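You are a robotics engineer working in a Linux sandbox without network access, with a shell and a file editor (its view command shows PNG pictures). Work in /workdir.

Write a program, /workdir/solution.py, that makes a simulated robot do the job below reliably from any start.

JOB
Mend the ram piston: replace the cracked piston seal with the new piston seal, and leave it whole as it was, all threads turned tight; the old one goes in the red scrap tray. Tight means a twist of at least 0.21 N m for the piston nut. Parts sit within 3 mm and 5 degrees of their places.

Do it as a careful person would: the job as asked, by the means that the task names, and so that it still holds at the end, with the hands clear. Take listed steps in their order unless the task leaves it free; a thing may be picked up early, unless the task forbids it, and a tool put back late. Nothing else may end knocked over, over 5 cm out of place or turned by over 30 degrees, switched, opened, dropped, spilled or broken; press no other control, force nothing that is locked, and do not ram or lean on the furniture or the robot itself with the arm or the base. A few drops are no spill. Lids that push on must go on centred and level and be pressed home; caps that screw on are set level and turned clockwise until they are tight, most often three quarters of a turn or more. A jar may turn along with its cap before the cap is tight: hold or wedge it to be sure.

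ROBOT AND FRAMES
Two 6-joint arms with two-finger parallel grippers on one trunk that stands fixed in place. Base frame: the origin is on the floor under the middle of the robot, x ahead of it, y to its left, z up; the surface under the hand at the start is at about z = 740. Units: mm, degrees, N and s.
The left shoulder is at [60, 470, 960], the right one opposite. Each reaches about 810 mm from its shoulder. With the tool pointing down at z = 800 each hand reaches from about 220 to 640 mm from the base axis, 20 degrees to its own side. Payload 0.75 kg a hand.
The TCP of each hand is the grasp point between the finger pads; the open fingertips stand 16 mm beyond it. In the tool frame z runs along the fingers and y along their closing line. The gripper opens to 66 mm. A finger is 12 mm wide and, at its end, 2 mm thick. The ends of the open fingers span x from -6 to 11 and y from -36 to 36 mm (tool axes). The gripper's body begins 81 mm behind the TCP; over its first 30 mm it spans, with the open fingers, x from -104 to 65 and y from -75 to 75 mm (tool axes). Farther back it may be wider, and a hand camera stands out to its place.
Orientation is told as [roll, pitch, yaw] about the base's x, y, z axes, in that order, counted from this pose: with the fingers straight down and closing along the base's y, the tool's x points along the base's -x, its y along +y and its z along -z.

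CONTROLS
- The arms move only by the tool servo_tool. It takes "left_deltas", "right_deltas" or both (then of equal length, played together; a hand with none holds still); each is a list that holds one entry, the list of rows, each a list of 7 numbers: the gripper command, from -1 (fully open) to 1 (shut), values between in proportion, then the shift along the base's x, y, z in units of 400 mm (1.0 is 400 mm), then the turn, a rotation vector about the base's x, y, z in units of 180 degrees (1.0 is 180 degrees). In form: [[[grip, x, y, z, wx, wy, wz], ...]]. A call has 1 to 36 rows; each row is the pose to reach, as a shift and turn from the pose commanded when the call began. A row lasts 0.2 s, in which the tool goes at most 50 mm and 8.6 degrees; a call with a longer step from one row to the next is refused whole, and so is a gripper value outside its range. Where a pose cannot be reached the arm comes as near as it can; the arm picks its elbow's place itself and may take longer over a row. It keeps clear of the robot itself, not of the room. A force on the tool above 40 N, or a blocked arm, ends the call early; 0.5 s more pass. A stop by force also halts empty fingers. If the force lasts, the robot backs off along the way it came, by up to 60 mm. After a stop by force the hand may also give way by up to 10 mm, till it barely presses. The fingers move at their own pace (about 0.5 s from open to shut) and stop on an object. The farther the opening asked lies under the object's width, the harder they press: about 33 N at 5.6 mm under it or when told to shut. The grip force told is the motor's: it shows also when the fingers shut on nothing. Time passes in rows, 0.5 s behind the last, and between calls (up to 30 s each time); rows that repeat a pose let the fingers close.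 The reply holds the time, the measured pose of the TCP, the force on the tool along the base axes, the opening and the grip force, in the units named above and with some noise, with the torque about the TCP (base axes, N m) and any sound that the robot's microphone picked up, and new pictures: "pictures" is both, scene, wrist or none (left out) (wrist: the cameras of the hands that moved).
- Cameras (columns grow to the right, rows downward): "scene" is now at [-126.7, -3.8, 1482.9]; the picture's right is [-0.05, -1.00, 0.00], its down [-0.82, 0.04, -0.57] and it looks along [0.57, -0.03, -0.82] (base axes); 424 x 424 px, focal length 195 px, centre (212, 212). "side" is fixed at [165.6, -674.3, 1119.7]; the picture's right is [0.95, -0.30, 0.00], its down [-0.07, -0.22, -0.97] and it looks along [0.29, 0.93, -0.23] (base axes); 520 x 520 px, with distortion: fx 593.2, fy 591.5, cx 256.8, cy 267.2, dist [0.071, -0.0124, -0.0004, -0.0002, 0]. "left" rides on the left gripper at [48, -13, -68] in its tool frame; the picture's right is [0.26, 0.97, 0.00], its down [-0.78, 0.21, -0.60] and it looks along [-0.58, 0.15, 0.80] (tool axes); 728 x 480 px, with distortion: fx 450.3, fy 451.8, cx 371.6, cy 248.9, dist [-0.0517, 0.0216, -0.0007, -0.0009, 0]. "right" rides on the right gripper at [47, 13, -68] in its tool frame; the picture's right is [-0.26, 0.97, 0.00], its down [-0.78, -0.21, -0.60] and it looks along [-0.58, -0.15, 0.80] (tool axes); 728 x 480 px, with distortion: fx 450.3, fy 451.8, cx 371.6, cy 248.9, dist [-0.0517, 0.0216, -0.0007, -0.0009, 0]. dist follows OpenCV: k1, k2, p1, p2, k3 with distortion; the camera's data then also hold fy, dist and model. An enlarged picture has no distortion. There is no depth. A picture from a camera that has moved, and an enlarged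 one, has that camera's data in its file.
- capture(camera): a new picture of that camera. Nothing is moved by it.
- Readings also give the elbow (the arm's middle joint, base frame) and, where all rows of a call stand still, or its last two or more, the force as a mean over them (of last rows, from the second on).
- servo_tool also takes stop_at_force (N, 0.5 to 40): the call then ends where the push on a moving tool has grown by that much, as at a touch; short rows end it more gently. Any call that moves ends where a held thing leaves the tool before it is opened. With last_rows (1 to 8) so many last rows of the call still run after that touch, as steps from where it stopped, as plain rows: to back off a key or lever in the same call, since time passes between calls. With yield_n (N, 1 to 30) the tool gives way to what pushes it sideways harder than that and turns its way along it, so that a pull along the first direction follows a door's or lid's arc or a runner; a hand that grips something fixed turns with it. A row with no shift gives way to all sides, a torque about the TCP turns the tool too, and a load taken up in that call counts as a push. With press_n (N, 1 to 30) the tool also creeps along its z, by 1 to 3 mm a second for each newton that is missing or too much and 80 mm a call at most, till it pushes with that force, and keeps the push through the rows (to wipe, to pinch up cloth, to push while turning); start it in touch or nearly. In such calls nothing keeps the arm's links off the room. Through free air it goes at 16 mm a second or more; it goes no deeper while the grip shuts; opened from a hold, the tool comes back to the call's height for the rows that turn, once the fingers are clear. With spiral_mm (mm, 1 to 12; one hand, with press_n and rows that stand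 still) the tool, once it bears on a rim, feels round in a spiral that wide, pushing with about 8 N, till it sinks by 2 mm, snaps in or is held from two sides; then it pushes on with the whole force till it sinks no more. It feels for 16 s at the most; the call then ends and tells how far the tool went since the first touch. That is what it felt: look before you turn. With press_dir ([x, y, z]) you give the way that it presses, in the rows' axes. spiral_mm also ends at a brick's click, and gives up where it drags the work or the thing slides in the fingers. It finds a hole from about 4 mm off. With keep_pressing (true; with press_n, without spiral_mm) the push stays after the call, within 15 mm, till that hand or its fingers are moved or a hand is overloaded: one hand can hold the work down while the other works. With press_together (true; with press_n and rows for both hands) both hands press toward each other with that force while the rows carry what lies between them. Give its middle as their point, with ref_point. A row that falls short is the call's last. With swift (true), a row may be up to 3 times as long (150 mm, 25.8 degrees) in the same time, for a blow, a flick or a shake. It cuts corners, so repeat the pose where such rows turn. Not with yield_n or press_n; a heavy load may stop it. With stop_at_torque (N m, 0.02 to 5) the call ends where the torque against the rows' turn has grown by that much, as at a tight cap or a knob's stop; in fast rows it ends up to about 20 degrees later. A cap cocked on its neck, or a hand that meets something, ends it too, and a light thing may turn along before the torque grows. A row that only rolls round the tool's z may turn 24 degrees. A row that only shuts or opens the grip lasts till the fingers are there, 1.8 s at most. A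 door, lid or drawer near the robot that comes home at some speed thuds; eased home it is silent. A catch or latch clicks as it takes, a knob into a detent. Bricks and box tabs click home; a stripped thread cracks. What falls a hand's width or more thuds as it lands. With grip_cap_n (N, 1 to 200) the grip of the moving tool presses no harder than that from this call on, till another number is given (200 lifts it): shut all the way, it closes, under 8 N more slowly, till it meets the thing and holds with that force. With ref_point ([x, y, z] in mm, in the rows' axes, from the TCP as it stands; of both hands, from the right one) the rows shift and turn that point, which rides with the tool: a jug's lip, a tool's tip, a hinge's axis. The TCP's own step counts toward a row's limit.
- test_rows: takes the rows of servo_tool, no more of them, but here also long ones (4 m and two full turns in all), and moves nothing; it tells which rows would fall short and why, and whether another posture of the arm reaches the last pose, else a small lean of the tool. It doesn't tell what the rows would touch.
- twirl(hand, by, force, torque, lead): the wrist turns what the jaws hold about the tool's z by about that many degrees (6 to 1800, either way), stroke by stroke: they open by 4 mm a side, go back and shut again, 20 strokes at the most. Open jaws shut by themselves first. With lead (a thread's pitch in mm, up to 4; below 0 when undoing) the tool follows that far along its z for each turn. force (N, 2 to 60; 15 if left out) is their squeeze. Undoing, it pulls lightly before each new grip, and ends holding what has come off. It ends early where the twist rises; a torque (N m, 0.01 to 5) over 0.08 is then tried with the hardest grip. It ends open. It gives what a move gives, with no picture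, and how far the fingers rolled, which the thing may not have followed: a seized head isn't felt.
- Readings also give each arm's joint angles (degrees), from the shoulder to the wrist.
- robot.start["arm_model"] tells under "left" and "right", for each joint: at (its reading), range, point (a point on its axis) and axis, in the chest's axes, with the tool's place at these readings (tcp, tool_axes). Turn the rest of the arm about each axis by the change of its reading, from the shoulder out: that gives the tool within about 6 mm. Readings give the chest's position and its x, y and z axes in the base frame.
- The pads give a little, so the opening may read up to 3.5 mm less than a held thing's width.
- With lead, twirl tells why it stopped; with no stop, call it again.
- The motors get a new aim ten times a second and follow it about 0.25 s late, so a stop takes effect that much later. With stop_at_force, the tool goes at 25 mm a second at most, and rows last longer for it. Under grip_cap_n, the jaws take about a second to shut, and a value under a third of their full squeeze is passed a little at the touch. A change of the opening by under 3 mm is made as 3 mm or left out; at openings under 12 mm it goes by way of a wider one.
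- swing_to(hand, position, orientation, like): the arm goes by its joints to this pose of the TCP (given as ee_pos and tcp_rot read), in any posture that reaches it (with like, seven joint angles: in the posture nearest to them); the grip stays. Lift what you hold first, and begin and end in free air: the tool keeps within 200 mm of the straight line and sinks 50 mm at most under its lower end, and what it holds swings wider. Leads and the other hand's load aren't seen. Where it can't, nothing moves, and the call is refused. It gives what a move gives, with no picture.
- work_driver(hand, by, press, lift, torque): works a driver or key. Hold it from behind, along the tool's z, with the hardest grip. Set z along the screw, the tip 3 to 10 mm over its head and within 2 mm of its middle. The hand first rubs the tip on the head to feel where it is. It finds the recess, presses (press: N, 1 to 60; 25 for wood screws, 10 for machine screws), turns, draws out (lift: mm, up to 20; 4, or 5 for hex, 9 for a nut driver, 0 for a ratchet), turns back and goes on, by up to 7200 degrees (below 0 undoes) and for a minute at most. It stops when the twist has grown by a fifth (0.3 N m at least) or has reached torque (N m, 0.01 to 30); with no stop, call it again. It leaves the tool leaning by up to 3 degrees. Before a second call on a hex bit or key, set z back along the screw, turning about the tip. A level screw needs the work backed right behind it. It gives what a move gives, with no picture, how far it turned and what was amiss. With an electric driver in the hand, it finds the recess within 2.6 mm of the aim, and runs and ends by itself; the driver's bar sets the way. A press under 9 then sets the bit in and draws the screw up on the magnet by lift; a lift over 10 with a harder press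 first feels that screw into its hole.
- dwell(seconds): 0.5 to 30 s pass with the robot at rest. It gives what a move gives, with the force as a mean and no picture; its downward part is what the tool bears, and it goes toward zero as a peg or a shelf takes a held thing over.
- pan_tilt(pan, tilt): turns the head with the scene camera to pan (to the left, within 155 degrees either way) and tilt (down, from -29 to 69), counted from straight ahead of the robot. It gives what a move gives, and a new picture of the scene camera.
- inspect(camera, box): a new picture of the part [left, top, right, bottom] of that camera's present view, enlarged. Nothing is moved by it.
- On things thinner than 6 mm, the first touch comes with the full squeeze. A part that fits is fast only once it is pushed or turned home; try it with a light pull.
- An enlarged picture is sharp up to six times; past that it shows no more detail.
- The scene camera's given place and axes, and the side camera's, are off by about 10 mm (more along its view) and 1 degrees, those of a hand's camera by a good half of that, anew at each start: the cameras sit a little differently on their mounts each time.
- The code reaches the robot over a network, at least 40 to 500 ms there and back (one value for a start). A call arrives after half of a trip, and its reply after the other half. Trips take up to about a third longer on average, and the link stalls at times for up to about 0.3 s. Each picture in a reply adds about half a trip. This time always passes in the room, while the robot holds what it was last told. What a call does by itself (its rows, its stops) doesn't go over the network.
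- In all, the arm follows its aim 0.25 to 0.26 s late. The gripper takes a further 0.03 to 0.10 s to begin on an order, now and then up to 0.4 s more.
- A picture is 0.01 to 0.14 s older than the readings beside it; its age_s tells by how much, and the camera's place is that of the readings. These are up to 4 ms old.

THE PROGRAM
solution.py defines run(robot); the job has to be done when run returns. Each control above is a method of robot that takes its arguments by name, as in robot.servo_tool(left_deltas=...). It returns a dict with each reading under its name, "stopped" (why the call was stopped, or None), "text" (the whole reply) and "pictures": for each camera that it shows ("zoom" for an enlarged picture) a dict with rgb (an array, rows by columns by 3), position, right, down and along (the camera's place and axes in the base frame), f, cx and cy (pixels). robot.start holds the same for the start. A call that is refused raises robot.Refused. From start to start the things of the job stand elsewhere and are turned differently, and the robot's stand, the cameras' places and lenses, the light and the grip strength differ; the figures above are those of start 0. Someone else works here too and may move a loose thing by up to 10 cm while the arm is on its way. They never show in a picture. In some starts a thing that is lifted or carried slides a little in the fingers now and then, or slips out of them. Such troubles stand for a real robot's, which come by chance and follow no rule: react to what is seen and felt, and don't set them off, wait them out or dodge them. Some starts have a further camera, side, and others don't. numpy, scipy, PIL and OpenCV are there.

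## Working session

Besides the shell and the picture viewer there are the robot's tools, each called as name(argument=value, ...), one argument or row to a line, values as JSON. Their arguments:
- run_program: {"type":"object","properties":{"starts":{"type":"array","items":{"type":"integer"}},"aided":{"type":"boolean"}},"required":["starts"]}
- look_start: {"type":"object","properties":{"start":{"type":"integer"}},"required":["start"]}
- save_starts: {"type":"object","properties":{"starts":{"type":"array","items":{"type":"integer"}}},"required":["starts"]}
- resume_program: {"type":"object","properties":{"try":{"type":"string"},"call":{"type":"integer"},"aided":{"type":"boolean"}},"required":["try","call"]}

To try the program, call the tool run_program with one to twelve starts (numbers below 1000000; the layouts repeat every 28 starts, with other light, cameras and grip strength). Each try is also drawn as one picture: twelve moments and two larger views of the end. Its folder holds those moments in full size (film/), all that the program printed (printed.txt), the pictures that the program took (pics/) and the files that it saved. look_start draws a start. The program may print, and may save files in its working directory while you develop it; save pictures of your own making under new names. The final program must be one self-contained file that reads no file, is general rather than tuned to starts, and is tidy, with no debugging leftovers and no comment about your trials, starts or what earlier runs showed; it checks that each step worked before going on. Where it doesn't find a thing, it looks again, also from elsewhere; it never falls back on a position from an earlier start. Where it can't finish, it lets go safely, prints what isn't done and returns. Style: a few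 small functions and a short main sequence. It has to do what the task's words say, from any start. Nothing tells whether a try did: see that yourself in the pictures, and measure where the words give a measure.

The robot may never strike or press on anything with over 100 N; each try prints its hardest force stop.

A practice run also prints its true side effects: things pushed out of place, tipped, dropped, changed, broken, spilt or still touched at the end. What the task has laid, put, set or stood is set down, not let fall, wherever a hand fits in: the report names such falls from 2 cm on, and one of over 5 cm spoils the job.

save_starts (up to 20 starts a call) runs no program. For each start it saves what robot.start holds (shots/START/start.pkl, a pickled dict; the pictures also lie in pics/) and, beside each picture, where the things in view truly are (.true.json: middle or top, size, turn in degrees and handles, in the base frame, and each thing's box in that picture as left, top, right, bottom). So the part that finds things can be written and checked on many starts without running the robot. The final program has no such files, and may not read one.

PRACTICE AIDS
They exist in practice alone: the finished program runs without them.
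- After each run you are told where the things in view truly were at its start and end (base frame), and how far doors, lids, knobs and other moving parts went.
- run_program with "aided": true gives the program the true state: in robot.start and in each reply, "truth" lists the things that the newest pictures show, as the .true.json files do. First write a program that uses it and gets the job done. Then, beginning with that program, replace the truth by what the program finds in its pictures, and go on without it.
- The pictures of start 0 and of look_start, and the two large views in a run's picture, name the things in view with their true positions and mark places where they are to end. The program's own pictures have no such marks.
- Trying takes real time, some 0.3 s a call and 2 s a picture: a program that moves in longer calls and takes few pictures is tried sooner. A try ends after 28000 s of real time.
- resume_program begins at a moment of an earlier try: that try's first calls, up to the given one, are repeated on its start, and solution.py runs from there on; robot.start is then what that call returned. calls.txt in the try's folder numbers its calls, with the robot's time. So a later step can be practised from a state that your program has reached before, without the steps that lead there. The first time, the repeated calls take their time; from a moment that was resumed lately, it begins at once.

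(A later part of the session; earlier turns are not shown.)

View /workdir/pics/m_scene.png

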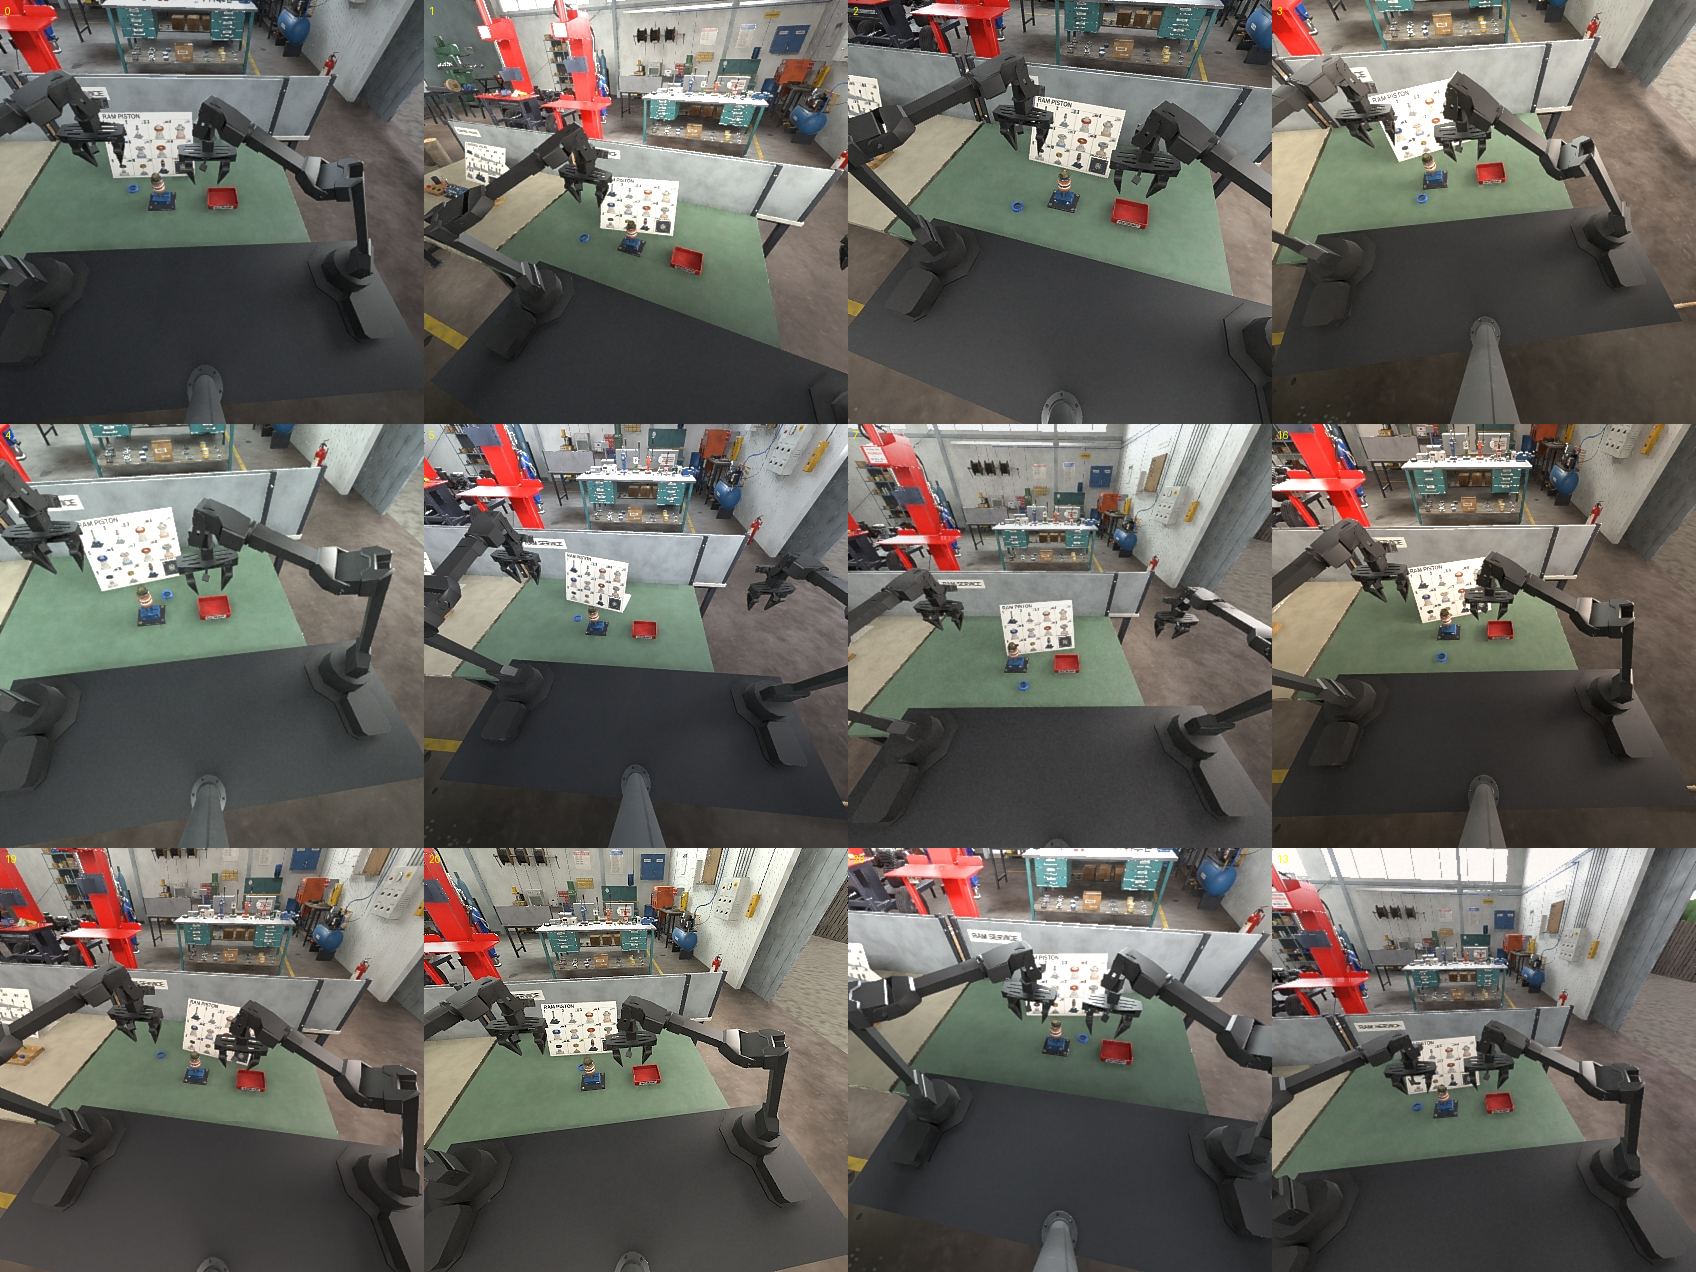

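View /workdir/pics/m_left.png

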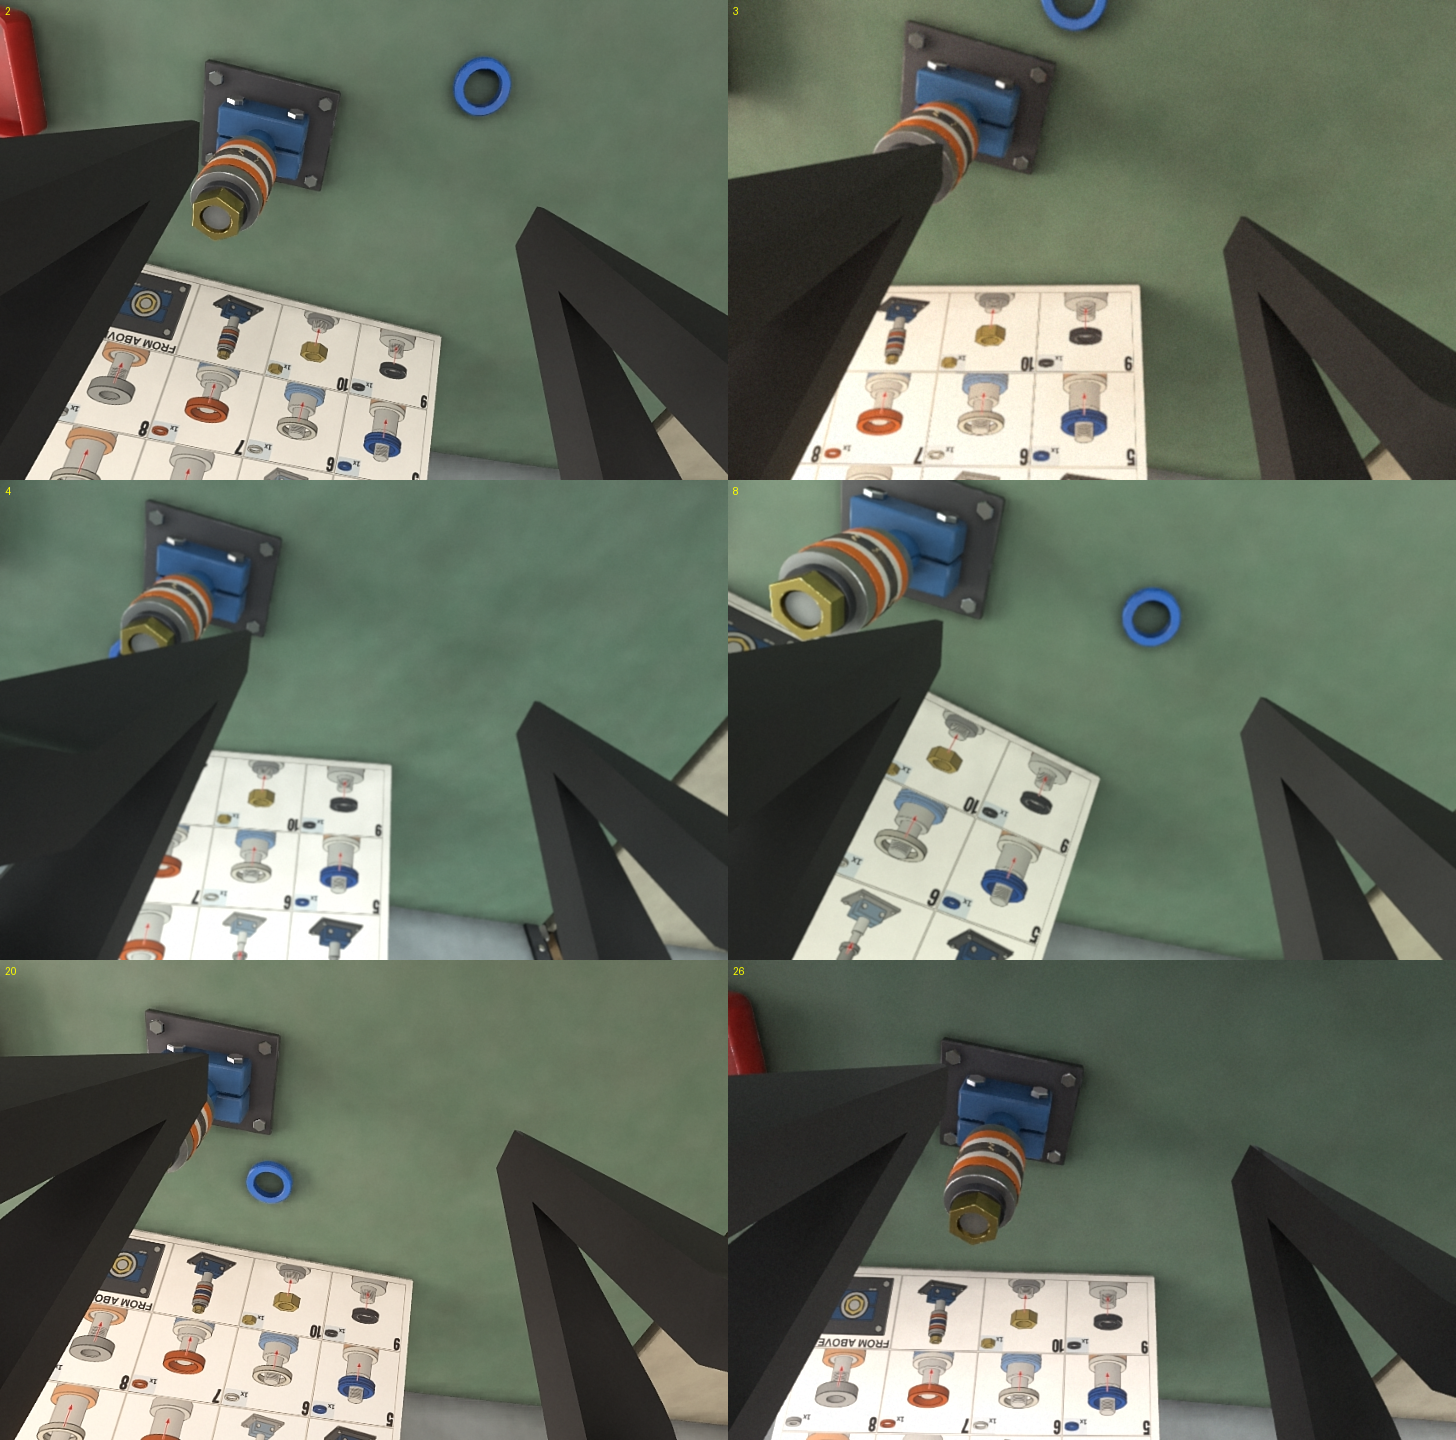

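View /workdir/pics/side0.png

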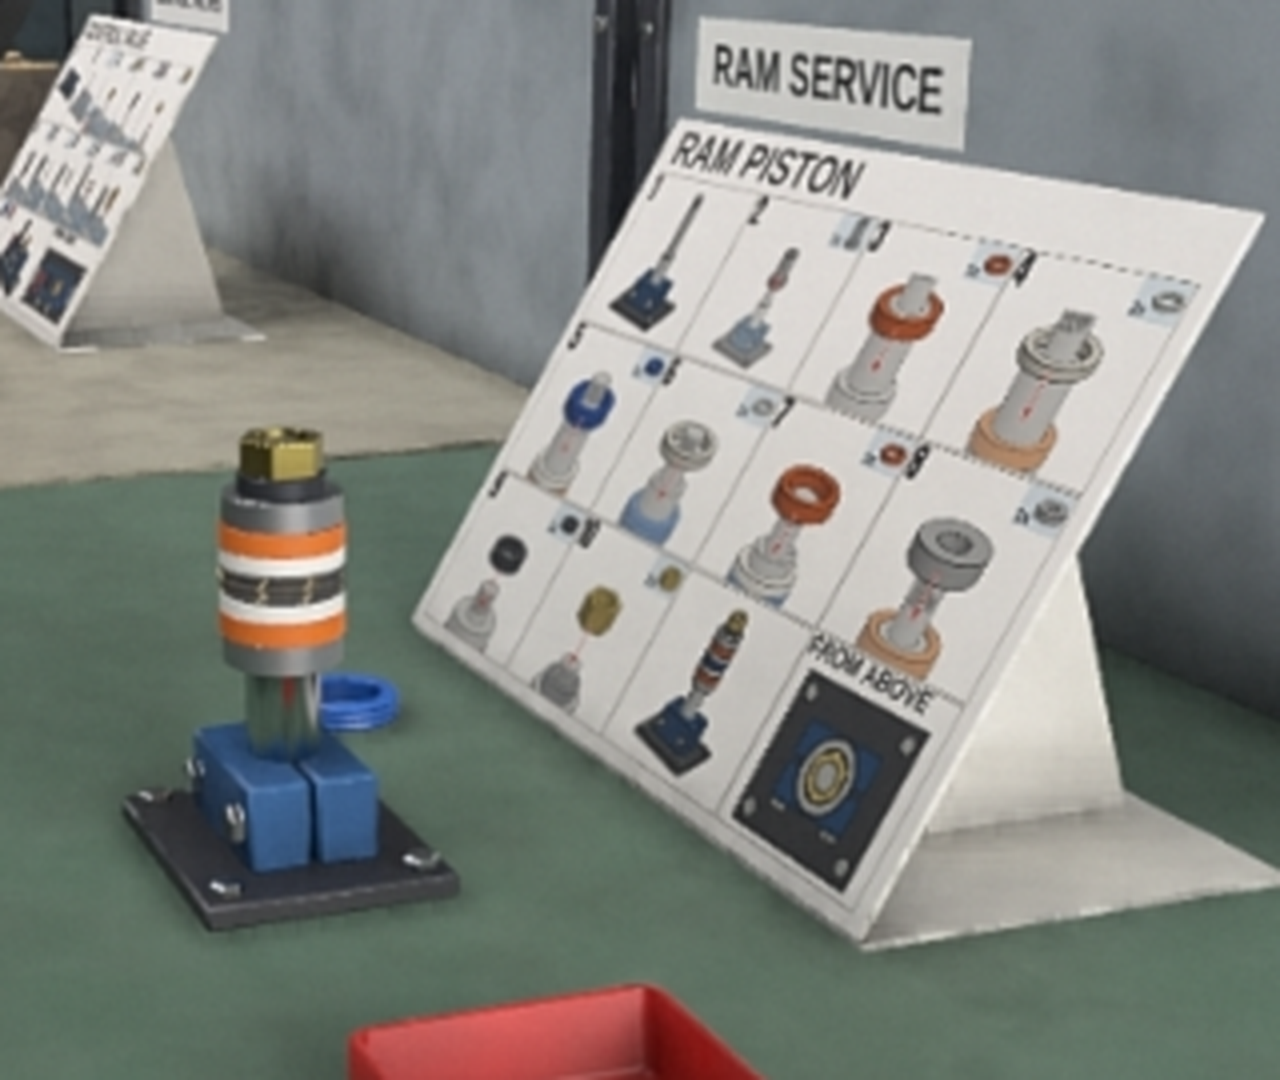

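```bash
mkdir -p /workdir/dev; cd /workdir; cat > dev/base.py <<'E'
import numpy as np, pickle, cv2
from scipy.spatial.transform import Rotation as Rot
np.set_printoptions(precision=2, suppress=True, linewidth=170)
R0 = np.diag([-1., 1, -1])
def rotm(rpy): return Rot.from_euler('xyz', rpy, degrees=True).as_matrix() @ R0
class Rb:
    def __init__(s, robot):
        s.r = robot; s.last = robot.start; s.grip = {'left': -1., 'right': -1.}; s.log = []
    def call(s, name, **k):
        o = getattr(s.r, name)(**k)
        if 'left_ee_pos' in o: s.last = o
        s.log.append((name, k, o))
        return o
    def pose(s, h='left'):
        return np.array(s.last[h + '_ee_pos']), rotm(s.last[h + '_tcp_rot'])
    def step(s, h, d=(0, 0, 0), w=(0, 0, 0), grip=None, v=25, hold=2, **k):
        d = np.array(d, float); w = np.array(w, float)
        if grip is not None: s.grip[h] = grip
        n = int(min(36 - hold, max(1, np.ceil(np.linalg.norm(d) / v), np.ceil(np.linalg.norm(w) / 7))))
        rows = [[s.grip[h], *(d * min(i, n) / n / 400), *(w * min(i, n) / n / 180)] for i in range(1, n + 1 + hold)]
        return s.call('servo_tool', **{h + '_deltas': [[list(map(float, r)) for r in rows]]}, **k)
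    def goto(s, h, p, R, it=2, **k):
        for i in range(it):
            p0, R_ = s.pose(h)
            o = s.step(h, np.array(p) - p0, Rot.from_matrix(R @ R_.T).as_rotvec(degrees=True), **k)
        return o
    def show(s, tag='', h='left'):
        o = s.last
        print(tag, 't', o['time_s'], o[h + '_ee_pos'], o[h + '_tcp_rot'], 'F', o[h + '_ft_force'], 'T', o[h + '_torque'], 'w', o[h + '_width'], o[h + '_finger_force'], o['stopped'])
    def save(s):
        pickle.dump([s.r.start] + s.log, open('log.pkl', 'wb'))
E
cat > dev/e1.py <<'E'
def run(robot):
    b = Rb(robot)
    import os; print(os.getcwd(), os.listdir('.'))
    print(robot.start['truth'])
    o = b.call('inspect', camera='scene', box=[120, 150, 200, 230]); print(o['text']); print({k: v for k, v in o['pictures']['zoom'].items() if k != 'rgb'}, o['pictures']['zoom']['rgb'].shape, list(o))
    o = b.call('inspect', camera='side', box=[225, 245, 315, 335])
    for z in (1040, 990, 960):
        for i in range(3):
            b.goto('left', (460, 180, z), R0, it=1); b.show(z)
        o = b.call('capture', camera='left')
    print(o['text'])
    o = b.call('inspect', camera='side', box=[200, 140, 350, 290])
    for g in (-0.5, 0, 0.5, 1):
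        o = b.step('left', grip=g, hold=3, pictures='wrist'); b.show(g)
    print(o['text'])
    o = b.call('inspect', camera='side', box=[200, 140, 350, 290])
    b.step('left', grip=-1)
    for d in ((1,0,0),(1,0,0),(1,0,0),(1,0,0),(1,0,0),(-1,0,0),(-1,0,0),(-1,0,0),(-1,0,0),(-1,0,0),(0,1,0),(0,1,0),(0,1,0),(0,1,0),(0,-1,0),(0,-1,0),(0,-1,0),(0,-1,0),(0,0,1),(0,0,1),(0,0,1),(0,0,1),(0,0,-1),(0,0,-1),(0,0,-1),(0,0,-1)):
        b.step('left', np.array(d)*1.5); b.show(d)
    b.save()
E
cat dev/base.py dev/e1.py > solution.py
```

```text
(no output)
```

run_program(
  starts=[0],
  aided=true,
)

```text
start 0: the program ran to its end; ended at 58 s after 47 calls; force stops 0; side effects: none; picture: runs/004_start0/film.png
truly, at the start (base frame, mm): piston body middle [460.0, 180.0, 854.0], turned -90.0 degrees; guide ring middle [460.0, 180.0, 842.0], turned -90.0 degrees; back-up ring middle [460.0, 180.0, 850.0], turned -90.0 degrees; new piston seal middle [544.0, 334.0, 746.0], turned -79.0 degrees; back-up ring middle [460.0, 180.0, 869.0], turned -90.0 degrees; guide ring middle [460.0, 180.0, 878.0], turned -90.0 degrees; piston end plate middle [460.0, 180.0, 888.0], turned -90.0 degrees; thrust washer middle [460.0, 180.0, 898.0], turned -90.0 degrees; piston nut middle [460.0, 180.0, 909.0], turned -90.0 degrees; cracked piston seal middle [460.0, 180.0, 860.0], turned -90.0 degrees; scrap top [460.0, -105.0, 744.0], turned -90.0 degrees; red scrap tray middle [460.0, -105.0, 757.0], turned -90.0 degrees
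truly, at the end (base frame, mm): piston body middle [460.0, 180.0, 854.0], turned -90.0 degrees; guide ring middle [460.0, 180.0, 842.0], turned -90.0 degrees; back-up ring middle [460.0, 180.0, 850.0], turned -90.0 degrees; new piston seal middle [544.0, 334.0, 746.0], turned -79.0 degrees; back-up ring middle [460.0, 180.0, 869.0], turned -90.0 degrees; guide ring middle [460.0, 180.0, 878.0], turned -90.0 degrees; piston end plate middle [460.0, 180.0, 888.0], turned -90.0 degrees; thrust washer middle [460.0, 180.0, 898.0], turned -90.0 degrees; piston nut middle [460.0, 180.0, 909.0], turned -90.0 degrees; cracked piston seal middle [460.0, 180.0, 860.0], turned -90.0 degrees; scrap top [460.0, -105.0, 744.0], turned -90.0 degrees; leaflet middle [723.0, 238.0, 873.0], turned -89.0 degrees; red scrap tray middle [460.0, -105.0, 757.0], turned -90.0 degrees
465.1, 176.8, 961.1] [-0.2, 0.5, -0.3] F [-7.1, 5.4, -1.4] T [-0.02, -0.08, 0.04] w 65.8 0.0 None
(-1, 0, 0) t 32.0 [465.2, 176.8, 961.1] [-0.2, 0.5, -0.3] F [-2.7, 0.9, 0.0] T [0.09, -0.03, 0.02] w 65.8 0.0 None
(-1, 0, 0) t 33.3 [465.2, 176.8, 961.0] [-0.2, 0.5, -0.3] F [1.2, -0.8, 1.3] T [0.11, 0.04, 0.05] w 65.8 0.0 None
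(-1, 0, 0) t 34.6 [464.7, 177.1, 959.1] [-0.1, 0.5, -0.3] F [4.8, -2.8, 1.7] T [0.03, 0.02, 0.0] w 65.8 0.1 None
(-1, 0, 0) t 35.9 [464.0, 177.9, 957.0] [0.0, 0.8, -0.3] F [6.8, -3.9, 1.0] T [0.07, 0.05, -0.03] w 65.8 0.0 None
(-1, 0, 0) t 37.2 [462.0, 178.2, 953.0] [0.3, 0.8, -0.3] F [7.2, -4.3, 1.6] T [-0.01, 0.07, -0.05] w 65.8 0.0 None
(0, 1, 0) t 38.5 [461.0, 178.6, 954.0] [0.2, 0.8, -0.3] F [6.7, -5.5, 0.6] T [0.03, 0.12, 0.02] w 65.8 0.1 None
(0, 1, 0) t 39.8 [460.5, 179.0, 954.1] [0.2, 0.7, -0.3] F [7.3, -4.9, 0.8] T [0.02, 0.09, 0.0] w 65.8 0.0 None
(0, 1, 0) t 41.1 [460.2, 179.3, 953.8] [0.2, 0.7, -0.3] F [7.4, -5.3, -0.2] T [0.04, 0.04, 0.03] w 65.8 0.1 None
(0, 1, 0) t 42.3 [459.7, 180.1, 954.0] [0.2, 0.7, -0.3] F [7.5, -6.9, 0.8] T [-0.03, 0.08, 0.06] w 65.8 0.0 None
(0, -1, 0) t 43.6 [459.8, 180.2, 954.1] [0.2, 0.7, -0.3] F [1.2, -1.7, -0.6] T [-0.08, -0.05, 0.06] w 65.8 0.0 None
(0, -1, 0) t 45.0 [459.7, 180.3, 954.3] [0.2, 0.7, -0.3] F [4.6, -2.9, 0.9] T [0.01, 0.02, 0.0] w 65.8 0.0 None
(0, -1, 0) t 46.3 [459.8, 180.2, 954.5] [0.2, 0.7, -0.3] F [-1.4, 0.5, -2.7] T [-0.07, -0.04, -0.02] w 65.8 0.1 None
(0, -1, 0) t 47.5 [459.7, 180.3, 955.2] [0.2, 0.7, -0.3] F [-3.8, 2.6, -2.3] T [-0.03, -0.01, -0.06] w 65.8 0.0 None
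(0, 0, 1) t 48.8 [459.3, 180.6, 955.6] [0.3, 0.8, -0.3] F [-1.7, 2.0, -2.4] T [-0.05, -0.04, -0.09] w 65.8 0.1 None
(0, 0, 1) t 50.1 [459.6, 180.1, 957.2] [0.3, 0.8, -0.3] F [-2.7, 2.2, -2.8] T [-0.06, -0.03, -0.04] w 65.8 0.0 None
(0, 0, 1) t 51.4 [459.7, 180.0, 958.3] [0.3, 0.8, -0.3] F [-2.3, 3.0, -2.5] T [-0.07, -0.03, -0.05] w 65.8 0.0 None
(0, 0, 1) t 52.7 [460.1, 179.6, 961.2] [0.2, 0.7, -0.3] F [-0.2, 0.1, -1.7] T [-0.03, 0.0, -0.02] w 65.8 0.0 None
(0, 0, -1) t 54.0 [460.2, 179.5, 961.4] [0.2, 0.7, -0.3] F [1.5, -0.5, -0.9] T [0.02, 0.07, -0.06] w 65.8 0.0 None
(0, 0, -1) t 55.3 [460.8, 178.9, 961.4] [0.0, 0.4, -0.3] F [4.2, -2.4, 0.9] T [0.04, 0.07, -0.07] w 65.8 0.0 None
(0, 0, -1) t 56.6 [461.0, 178.7, 961.4] [0.0, 0.3, -0.3] F [2.0, -0.8, 0.8] T [0.01, 0.07, -0.11] w 65.8 0.0 None
(0, 0, -1) t 57.9 [460.8, 178.5, 959.6] [-0.1, 0.3, -0.3] F [5.4, -4.0, 2.2] T [0.04, 0.11, -0.06] w 65.8 0.1 None
```

```bash
cd /workdir; ls -R runs/004_start0; cat runs/004_start0/printed.txt | cut -c1-1500 | head -120
```

```text
runs/004_start0:
calls.txt
film
film.png
log.pkl
pics
printed.txt
solution.py

runs/004_start0/film:
00_0s.png
01_6s.png
02_12s.png
03_19s.png
04_24s.png
05_29s.png
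06_35s.png
07_40s.png
08_45s.png
09_50s.png
10_55s.png
11_58s.png

runs/004_start0/pics:
000_left.json
000_left.png
000_right.json
000_right.png
000_scene.json
000_scene.png
000_side.json
000_side.png
001_zoom.json
001_zoom.png
002_zoom.json
002_zoom.png
007_left.json
007_left.png
011_left.json
011_left.png
016_left.json
016_left.png
017_zoom.json
017_zoom.png
018_left.json
018_left.png
019_left.json
019_left.png
021_left.json
021_left.png
022_left.json
022_left.png
023_zoom.json
023_zoom.png
/workdir/runs/004_start0 ['.link', 'solution.py', 'printed.txt', 'pics']
[{'name': 'piston body', 'centre': [460.0, 180.0, 854.0], 'size': [48.0, 48.0, 58.0], 'yaw': -90.0, 'tilt': 0, 'foot_top_z': [825.0, 883.0]}, {'name': 'guide ring', 'centre': [460.0, 180.0, 842.0], 'size': [50.0, 50.0, 10.0], 'yaw': -90.0, 'tilt': 0, 'foot_top_z': [837.0, 847.0]}, {'name': 'back-up ring', 'centre': [460.0, 180.0, 850.0], 'size': [49.0, 49.0, 7.0], 'yaw': -90.0, 'tilt': 0, 'foot_top_z': [847.0, 854.0]}, {'name': 'new piston seal', 'centre': [544.0, 334.0, 746.0], 'size': [51.0, 51.0, 12.0], 'yaw': -79.0, 'tilt': 0, 'foot_top_z': [740.0, 752.0]}, {'name': 'back-up ring', 'centre': [460.0, 180.0, 869.0], 'size': [49.0, 49.0, 7.0], 'yaw': -90.0, 'tilt': 0, 'foot_top_z': [866.0, 873.0]}, {'name': 'guide ring', 'centre': [460.0, 180.0, 878.0], 'size': [50.0, 50.0, 10.0], 'yaw': -90.0, 'tilt': 0, 'foot_top_z': [873.0, 883.0]}, {'name': 'piston end plate', 'centre': [460.0, 180.0, 888.0], 'size': [48.0, 48.0, 12.0], 'yaw': -90.0, 'tilt': 0, 'foot_top_z': [882.0, 894.0]}, {'name': 'thrust washer', 'centre': [460.0, 180.0, 898.0], 'size': [36.0, 36.0, 8.0], 'yaw': -90.0, 'tilt': 0, 'foot_top_z': [894.0, 902.0]}, {'name': 'piston nut', 'centre': [460.0, 180.0, 909.0], 'size': [30.0, 35.0, 14.0], 'yaw': -90.0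, 'tilt': 0, 'foot_top_z': [902.0, 916.0]}, {'name': 'cracked piston seal', 'centre': [460.0, 180.0, 860.0], 'size': [51.0, 51.0, 12.0], 'yaw': -90.0, 'tilt': 0, 'foot_top_z': [854.0, 866.0]}, {'name': 'scrap', 'top': [460.0, -105.0, 744.0], 'size': [132.0, 102.0], '
5.30 times; it has an f, cx and cy of its own
{'position': array([-126.7,   -3.8, 1482.9]), 'right': array([-0.05, -1.  ,  0.  ]), 'down': array([-0.82,  0.04, -0.57]), 'along': array([ 0.57, -0.03, -0.82]), 'f': 1034.0, 'cx': 487.6, 'cy': 328.6, 'age_s': 0.03} (424, 424, 3) ['stopped', 'text', '5.30 times; it has an f, cx and cy of its own', 'truth', 'pictures']
1040 t 3.0 [457.4, 179.7, 1035.7] [0.4, 0.3, -0.2] F [-8.5, 5.7, -3.4] T [-0.01, -0.06, 0.04] w 66.0 0.1 None
1040 t 4.3 [460.3, 179.0, 1039.8] [0.1, 0.0, 0.0] F [-4.9, 2.8, -2.3] T [0.0, 0.07, -0.03] w 66.0 0.1 None
1040 t 5.6 [461.6, 179.7, 1039.7] [0.0, -0.1, 0.1] F [-0.6, -0.6, 0.1] T [0.08, 0.1, 0.02] w 66.0 0.1 None
990 t 7.4 [460.5, 180.2, 983.2] [0.3, 0.6, 0.2] F [8.0, -6.1, 3.0] T [0.09, 0.04, 0.03] w 66.0 0.0 None
990 t 8.7 [460.2, 180.8, 989.2] [-0.1, 0.0, 0.2] F [6.9, -4.8, 0.7] T [0.01, 0.05, -0.02] w 66.0 0.1 None
990 t 10.0 [460.2, 181.2, 989.5] [0.1, 0.0, 0.1] F [4.6, -2.3, -0.3] T [-0.09, -0.02, 0.03] w 66.0 0.1 None
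960 t 11.8 [459.4, 181.6, 964.0] [-0.2, -0.5, 0.1] F [6.3, -4.0, 1.2] T [0.0, 0.06, 0.04] w 66.0 0.0 None
960 t 13.1 [458.9, 181.2, 963.9] [-0.3, -0.3, -0.1] F [0.5, -0.2, 0.1] T [0.07, 0.05, 0.0] w 66.0 0.0 None
960 t 14.5 [459.0, 180.8, 961.1] [0.1, 0.4, -0.2] F [-5.5, 4.5, -2.6] T [0.02, -0.05, 0.06] w 66.0 0.1 None
taken
-0.5 t 16.8 [459.9, 179.9, 961.0] [-0.1, 0.1, -0.3] F [-2.2, 2.6, 0.4] T [0.02, 0.07, -0.03] w 50.0 0.2 None
0 t 18.5 [459.8, 179.0, 960.9] [-0.3, 0.1, -0.2] F [0.9, -0.2, 0.8] T [0.06, 0.03, 0.0] w 33.0 0.1 None
0.5 t 20.3 [459.0, 180.1, 961.2] [-0.1, 0.4, -0.2] F [-4.6, 4.8, -1.2] T [-0.08, -0.03, 0.01] w 16.0 0.1 None
1 t 22.1 [459.9, 179.3, 961.2] [-0.2, 0.1, -0.3] F [-1.9, 1.4, -0.6] T [-0.07, 0.0, -0.06] w 0.0 25.9 None
time_s: 22.1
left_ee_pos: [459.9, 179.3, 961.2]
left_tcp_rot: [-0.2, 0.1, -0.3]
left_ft_force: [-1.9, 1.4, -0.6]
left_mean force: [-2.04, 1.58, -0.22]
left_torque: [-0.07, 0.0, -0.06]
left_width: 0.0
left_finger_force: 25.9
left_joint angles: [35.9, 28.7, 0.0, 67.8, 0.3, 83.5, 35.6]
left_elbow: [218.9, 355.0, 1195.1]
right_ee_pos: [287.3, -18.8, 1063.5]
right_tcp_rot: [-1.2, 0.7, 0.5]
right_ft_force: [0.8, 2.4, 0.1]
right_mean force: [0.69, 1.89, 1.38]
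right_torque: [-0.04, 0.0, -0.03]
right_width: 66.0
right_finger_force: 0.0
right_joint angles: [63.2, 36.5, 0.0, 34.6, 0.1, 110.3, 62.7]
right_elbow: [162.0, -267.9, 1166.1]
left joints allow a turn about the tool's z of: [210.0, -140.0]
chest position: [0.1, 0.0, 960.1]
chest axes: [[1.0, 0.0, 0.0], [0.0, 1.0, 0.0], [0.0, 0.0, 1.0]]
head pan, tilt: [-2.8, 55.3]
(1, 0, 0) t 25.5 [459.9, 178.7, 961.6] [-0.1, 0.5, -0.2] F [-6.4, 4.3, -1.3] T [0.02, -0.11, 0.03] w 65.8 0.1 None
(1, 0, 0) t 26.8 [460.7, 178.2, 960.9] [-0.1, 0.5, -0.2] F [-6.1, 4.1, -1.8] T [-0.03, -0.09, 0.03] w 65.8 0.0 None
(1, 0, 0) t 28.1 [461.2, 177.9, 961.4] [-0.2, 0.5, -0.3] F [-5.8, 4.1, -2.4] T [0.02, -0.08, 0.05] w 65.8 0.1 None
(1, 0, 0) t 29.4 [463.6, 177.3, 962.0] [-0.2, 0.4, -0.3] F [-6.3, 4.0, -1.8] T [-0.01, -0.09, 0.07] w 65.8 0.1 None
(1, 0, 0) t 30.7 [465.1, 176.8, 961.1] [-0.2, 0.5, -0.3] F [-7.1, 5.4, -1.4] T [-0.02, -0.08, 0.04] w 65.8 0.0 None
(-1, 0, 0) t 32.0 [465.2, 176.8, 961.1] [-0.2, 0.5, -0.3] F [-2.7, 0.9, 0.0] T [0.09, -0.03, 0.02] w 65.8 0.0 None
(-1, 0, 0) t 33.3 [465.2, 176.8, 961.0] [-0.2, 0.5, -0.3] F [1.2, -0.8, 1.3] T [0.11, 0.04, 0.05] w 65.8 0.0 None
(-1, 0, 0) t 34.6 [464.7, 177.1, 959.1] [-0.1, 0.5, -0.3] F [4.8, -2.8, 1.7] T [0.03, 0.02, 0.0] w 65.8 0.1 None
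(-1, 0, 0) t 35.9 [464.0, 177.9, 957.0] [0.0, 0.8, -0.3] F [6.8, -3.9, 1.0] T [0.07, 0.05, -0.03] w 65.8 0.0 None
(-1, 0, 0) t 37.2 [462.0, 178.2, 953.0] [0.3, 0.8, -0.3] F [7.2, -4.3, 1.6] T [-0.01, 0.07, -0.05] w 65.8 0.0 None
(0, 1, 0) t 38.5 [461.0, 178.6, 954.0] [0.2, 0.8, -0.3] F [6.7, -5.5, 0.6] T [0.03, 0.12, 0.02] w 65.8 0.1 None
(0, 1, 0) t 39.8 [460.5, 179.0, 954.1] [0.2, 0.7, -0.3] F [7.3, -4.9, 0.8] T [0.02, 0.09, 0.0] w 65.8 0.0 None
(0, 1, 0) t 41.1 [460.2, 179.3, 953.8] [0.2, 0.7, -0.3] F [7.4, -5.3, -0.2] T [0.04, 0.04, 0.03] w 65.8 0.1 None
(0, 1, 0) t 42.3 [459.7, 180.1, 954.0] [0.2, 0.7, -0.3] F [7.5, -6.9, 0.8] T [-0.03, 0.08, 0.06] w 65.8 0.0 None
(0, -1, 0) t 43.6 [459.8, 180.2, 954.1] [0.2, 0.7, -0.3] F [1.2, -1.7, -0.6] T [-0.08, -0.05, 0.06] w 65.8 0.0 None
(0, -1, 0) t 45.0 [459.7, 180.3, 954.3] [0.2, 0.7, -0.3] F [4.6, -2.9, 0.9] T [0.01, 0.02, 0.0] w 65.8 0.0 None
(0, -1, 0) t 46.3 [459.8, 180.2, 954.5] [0.2, 0.7, -0.3] F [-1.4, 0.5, -2.7] T [-0.07, -0.04, -0.02] w 65.8 0.1 None
(0, -1, 0) t 47.5 [459.7, 180.3, 955.2] [0.2, 0.7, -0.3] F [-3.8, 2.6, -2.3] T [-0.03, -0.01, -0.06] w 65.8 0.0 None
(0, 0, 1) t 48.8 [459.3, 180.6, 955.6] [0.3, 0.8, -0.3] F [-1.7, 2.0, -2.4] T [-0.05, -0.04, -0.09] w 65.8 0.1 None
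(0, 0, 1) t 50.1 [459.6, 180.1, 957.2] [0.3, 0.8, -0.3] F [-2.7, 2.2, -2.8] T [-0.06, -0.03, -0.04] w 65.8 0.0 None
(0, 0, 1) t 51.4 [459.7, 180.0, 958.3] [0.3, 0.8, -0.3] F [-2.3, 3.0, -2.5] T [-0.07, -0.03, -0.05] w 65.8 0.0 None
(0, 0, 1) t 52.7 [460.1, 179.6, 961.2] [0.2, 0.7, -0.3] F [-0.2, 0.1, -1.7] T [-0.03, 0.0, -0.02] w 65.8 0.0 None
(0, 0, -1) t 54.0 [460.2, 179.5, 961.4] [0.2, 0.7, -0.3] F [1.5, -0.5, -0.9] T [0.02, 0.07, -0.06] w 65.8 0.0 None
(0, 0, -1) t 55.3 [460.8, 178.9, 961.4] [0.0, 0.4, -0.3] F [4.2, -2.4, 0.9] T [0.04, 0.07, -0.07] w 65.8 0.0 None
(0, 0, -1) t 56.6 [461.0, 178.7, 961.4] [0.0, 0.3, -0.3] F [2.0, -0.8, 0.8] T [0.01, 0.07, -0.11] w 65.8 0.0 None
(0, 0, -1) t 57.9 [460.8, 178.5, 959.6] [-0.1, 0.3, -0.3] F [5.4, -4.0, 2.2] T [0.04, 0.11, -0.06] w 65.8 0.1 None
```

View /workdir/runs/004_start0/film.png

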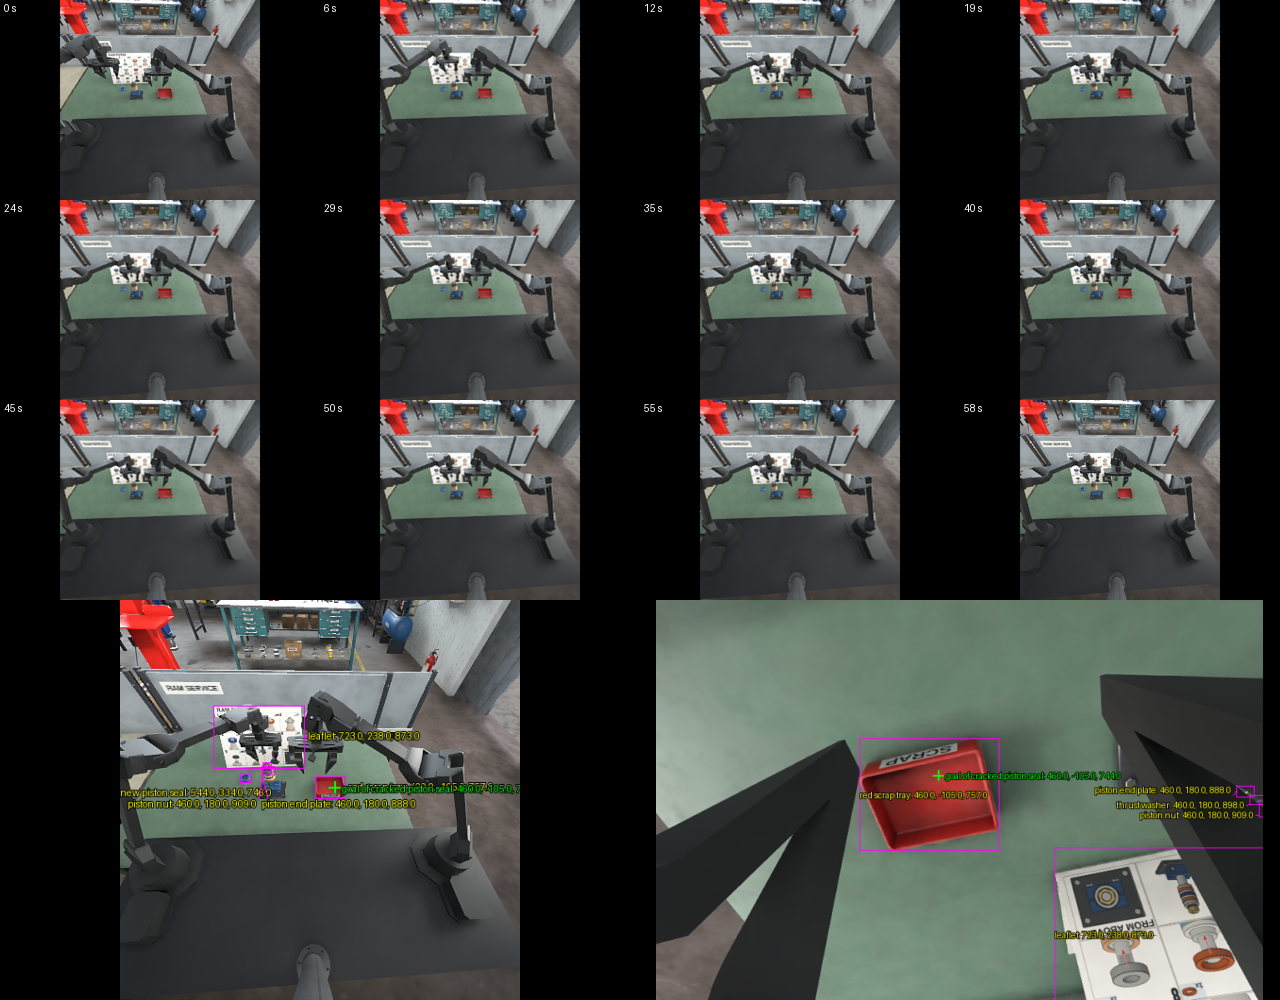

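```bash
cd /workdir; cat > mm.py <<'E'
import sys,os
from PIL import Image,ImageDraw
out=sys.argv[1]; n=int(sys.argv[2]); sc=float(sys.argv[3]); fs=sys.argv[4:]
ims=[Image.open(f).convert('RGB') for f in fs]
ims=[im.resize((int(im.width*sc),int(im.height*sc)),Image.LANCZOS) for im in ims]
w=max(i.width for i in ims); h=max(i.height for i in ims)
M=Image.new('RGB',(w*n,h*((len(ims)+n-1)//n)))
for i,im in enumerate(ims):
    ImageDraw.Draw(im).text((5,5),os.path.basename(fs[i]),fill=(255,255,0)); M.paste(im,((i%n)*w,(i//n)*h))
M.save(out)
E
P=runs/004_start0/pics; python3 mm.py pics/a.png 2 1 $P/007_left.png $P/011_left.png $P/016_left.png $P/018_left.png $P/019_left.png $P/022_left.png;  python3 mm.py pics/b.png 2 1 $P/001_zoom.png $P/002_zoom.png $P/017_zoom.png $P/023_zoom.png; cat runs/004_start0/calls.txt | head -5 | cut -c1-200
```

```text
1 0.1 s inspect
2 0.4 s inspect
3 3.0 s servo_tool
4 4.3 s servo_tool
5 5.6 s servo_tool
```

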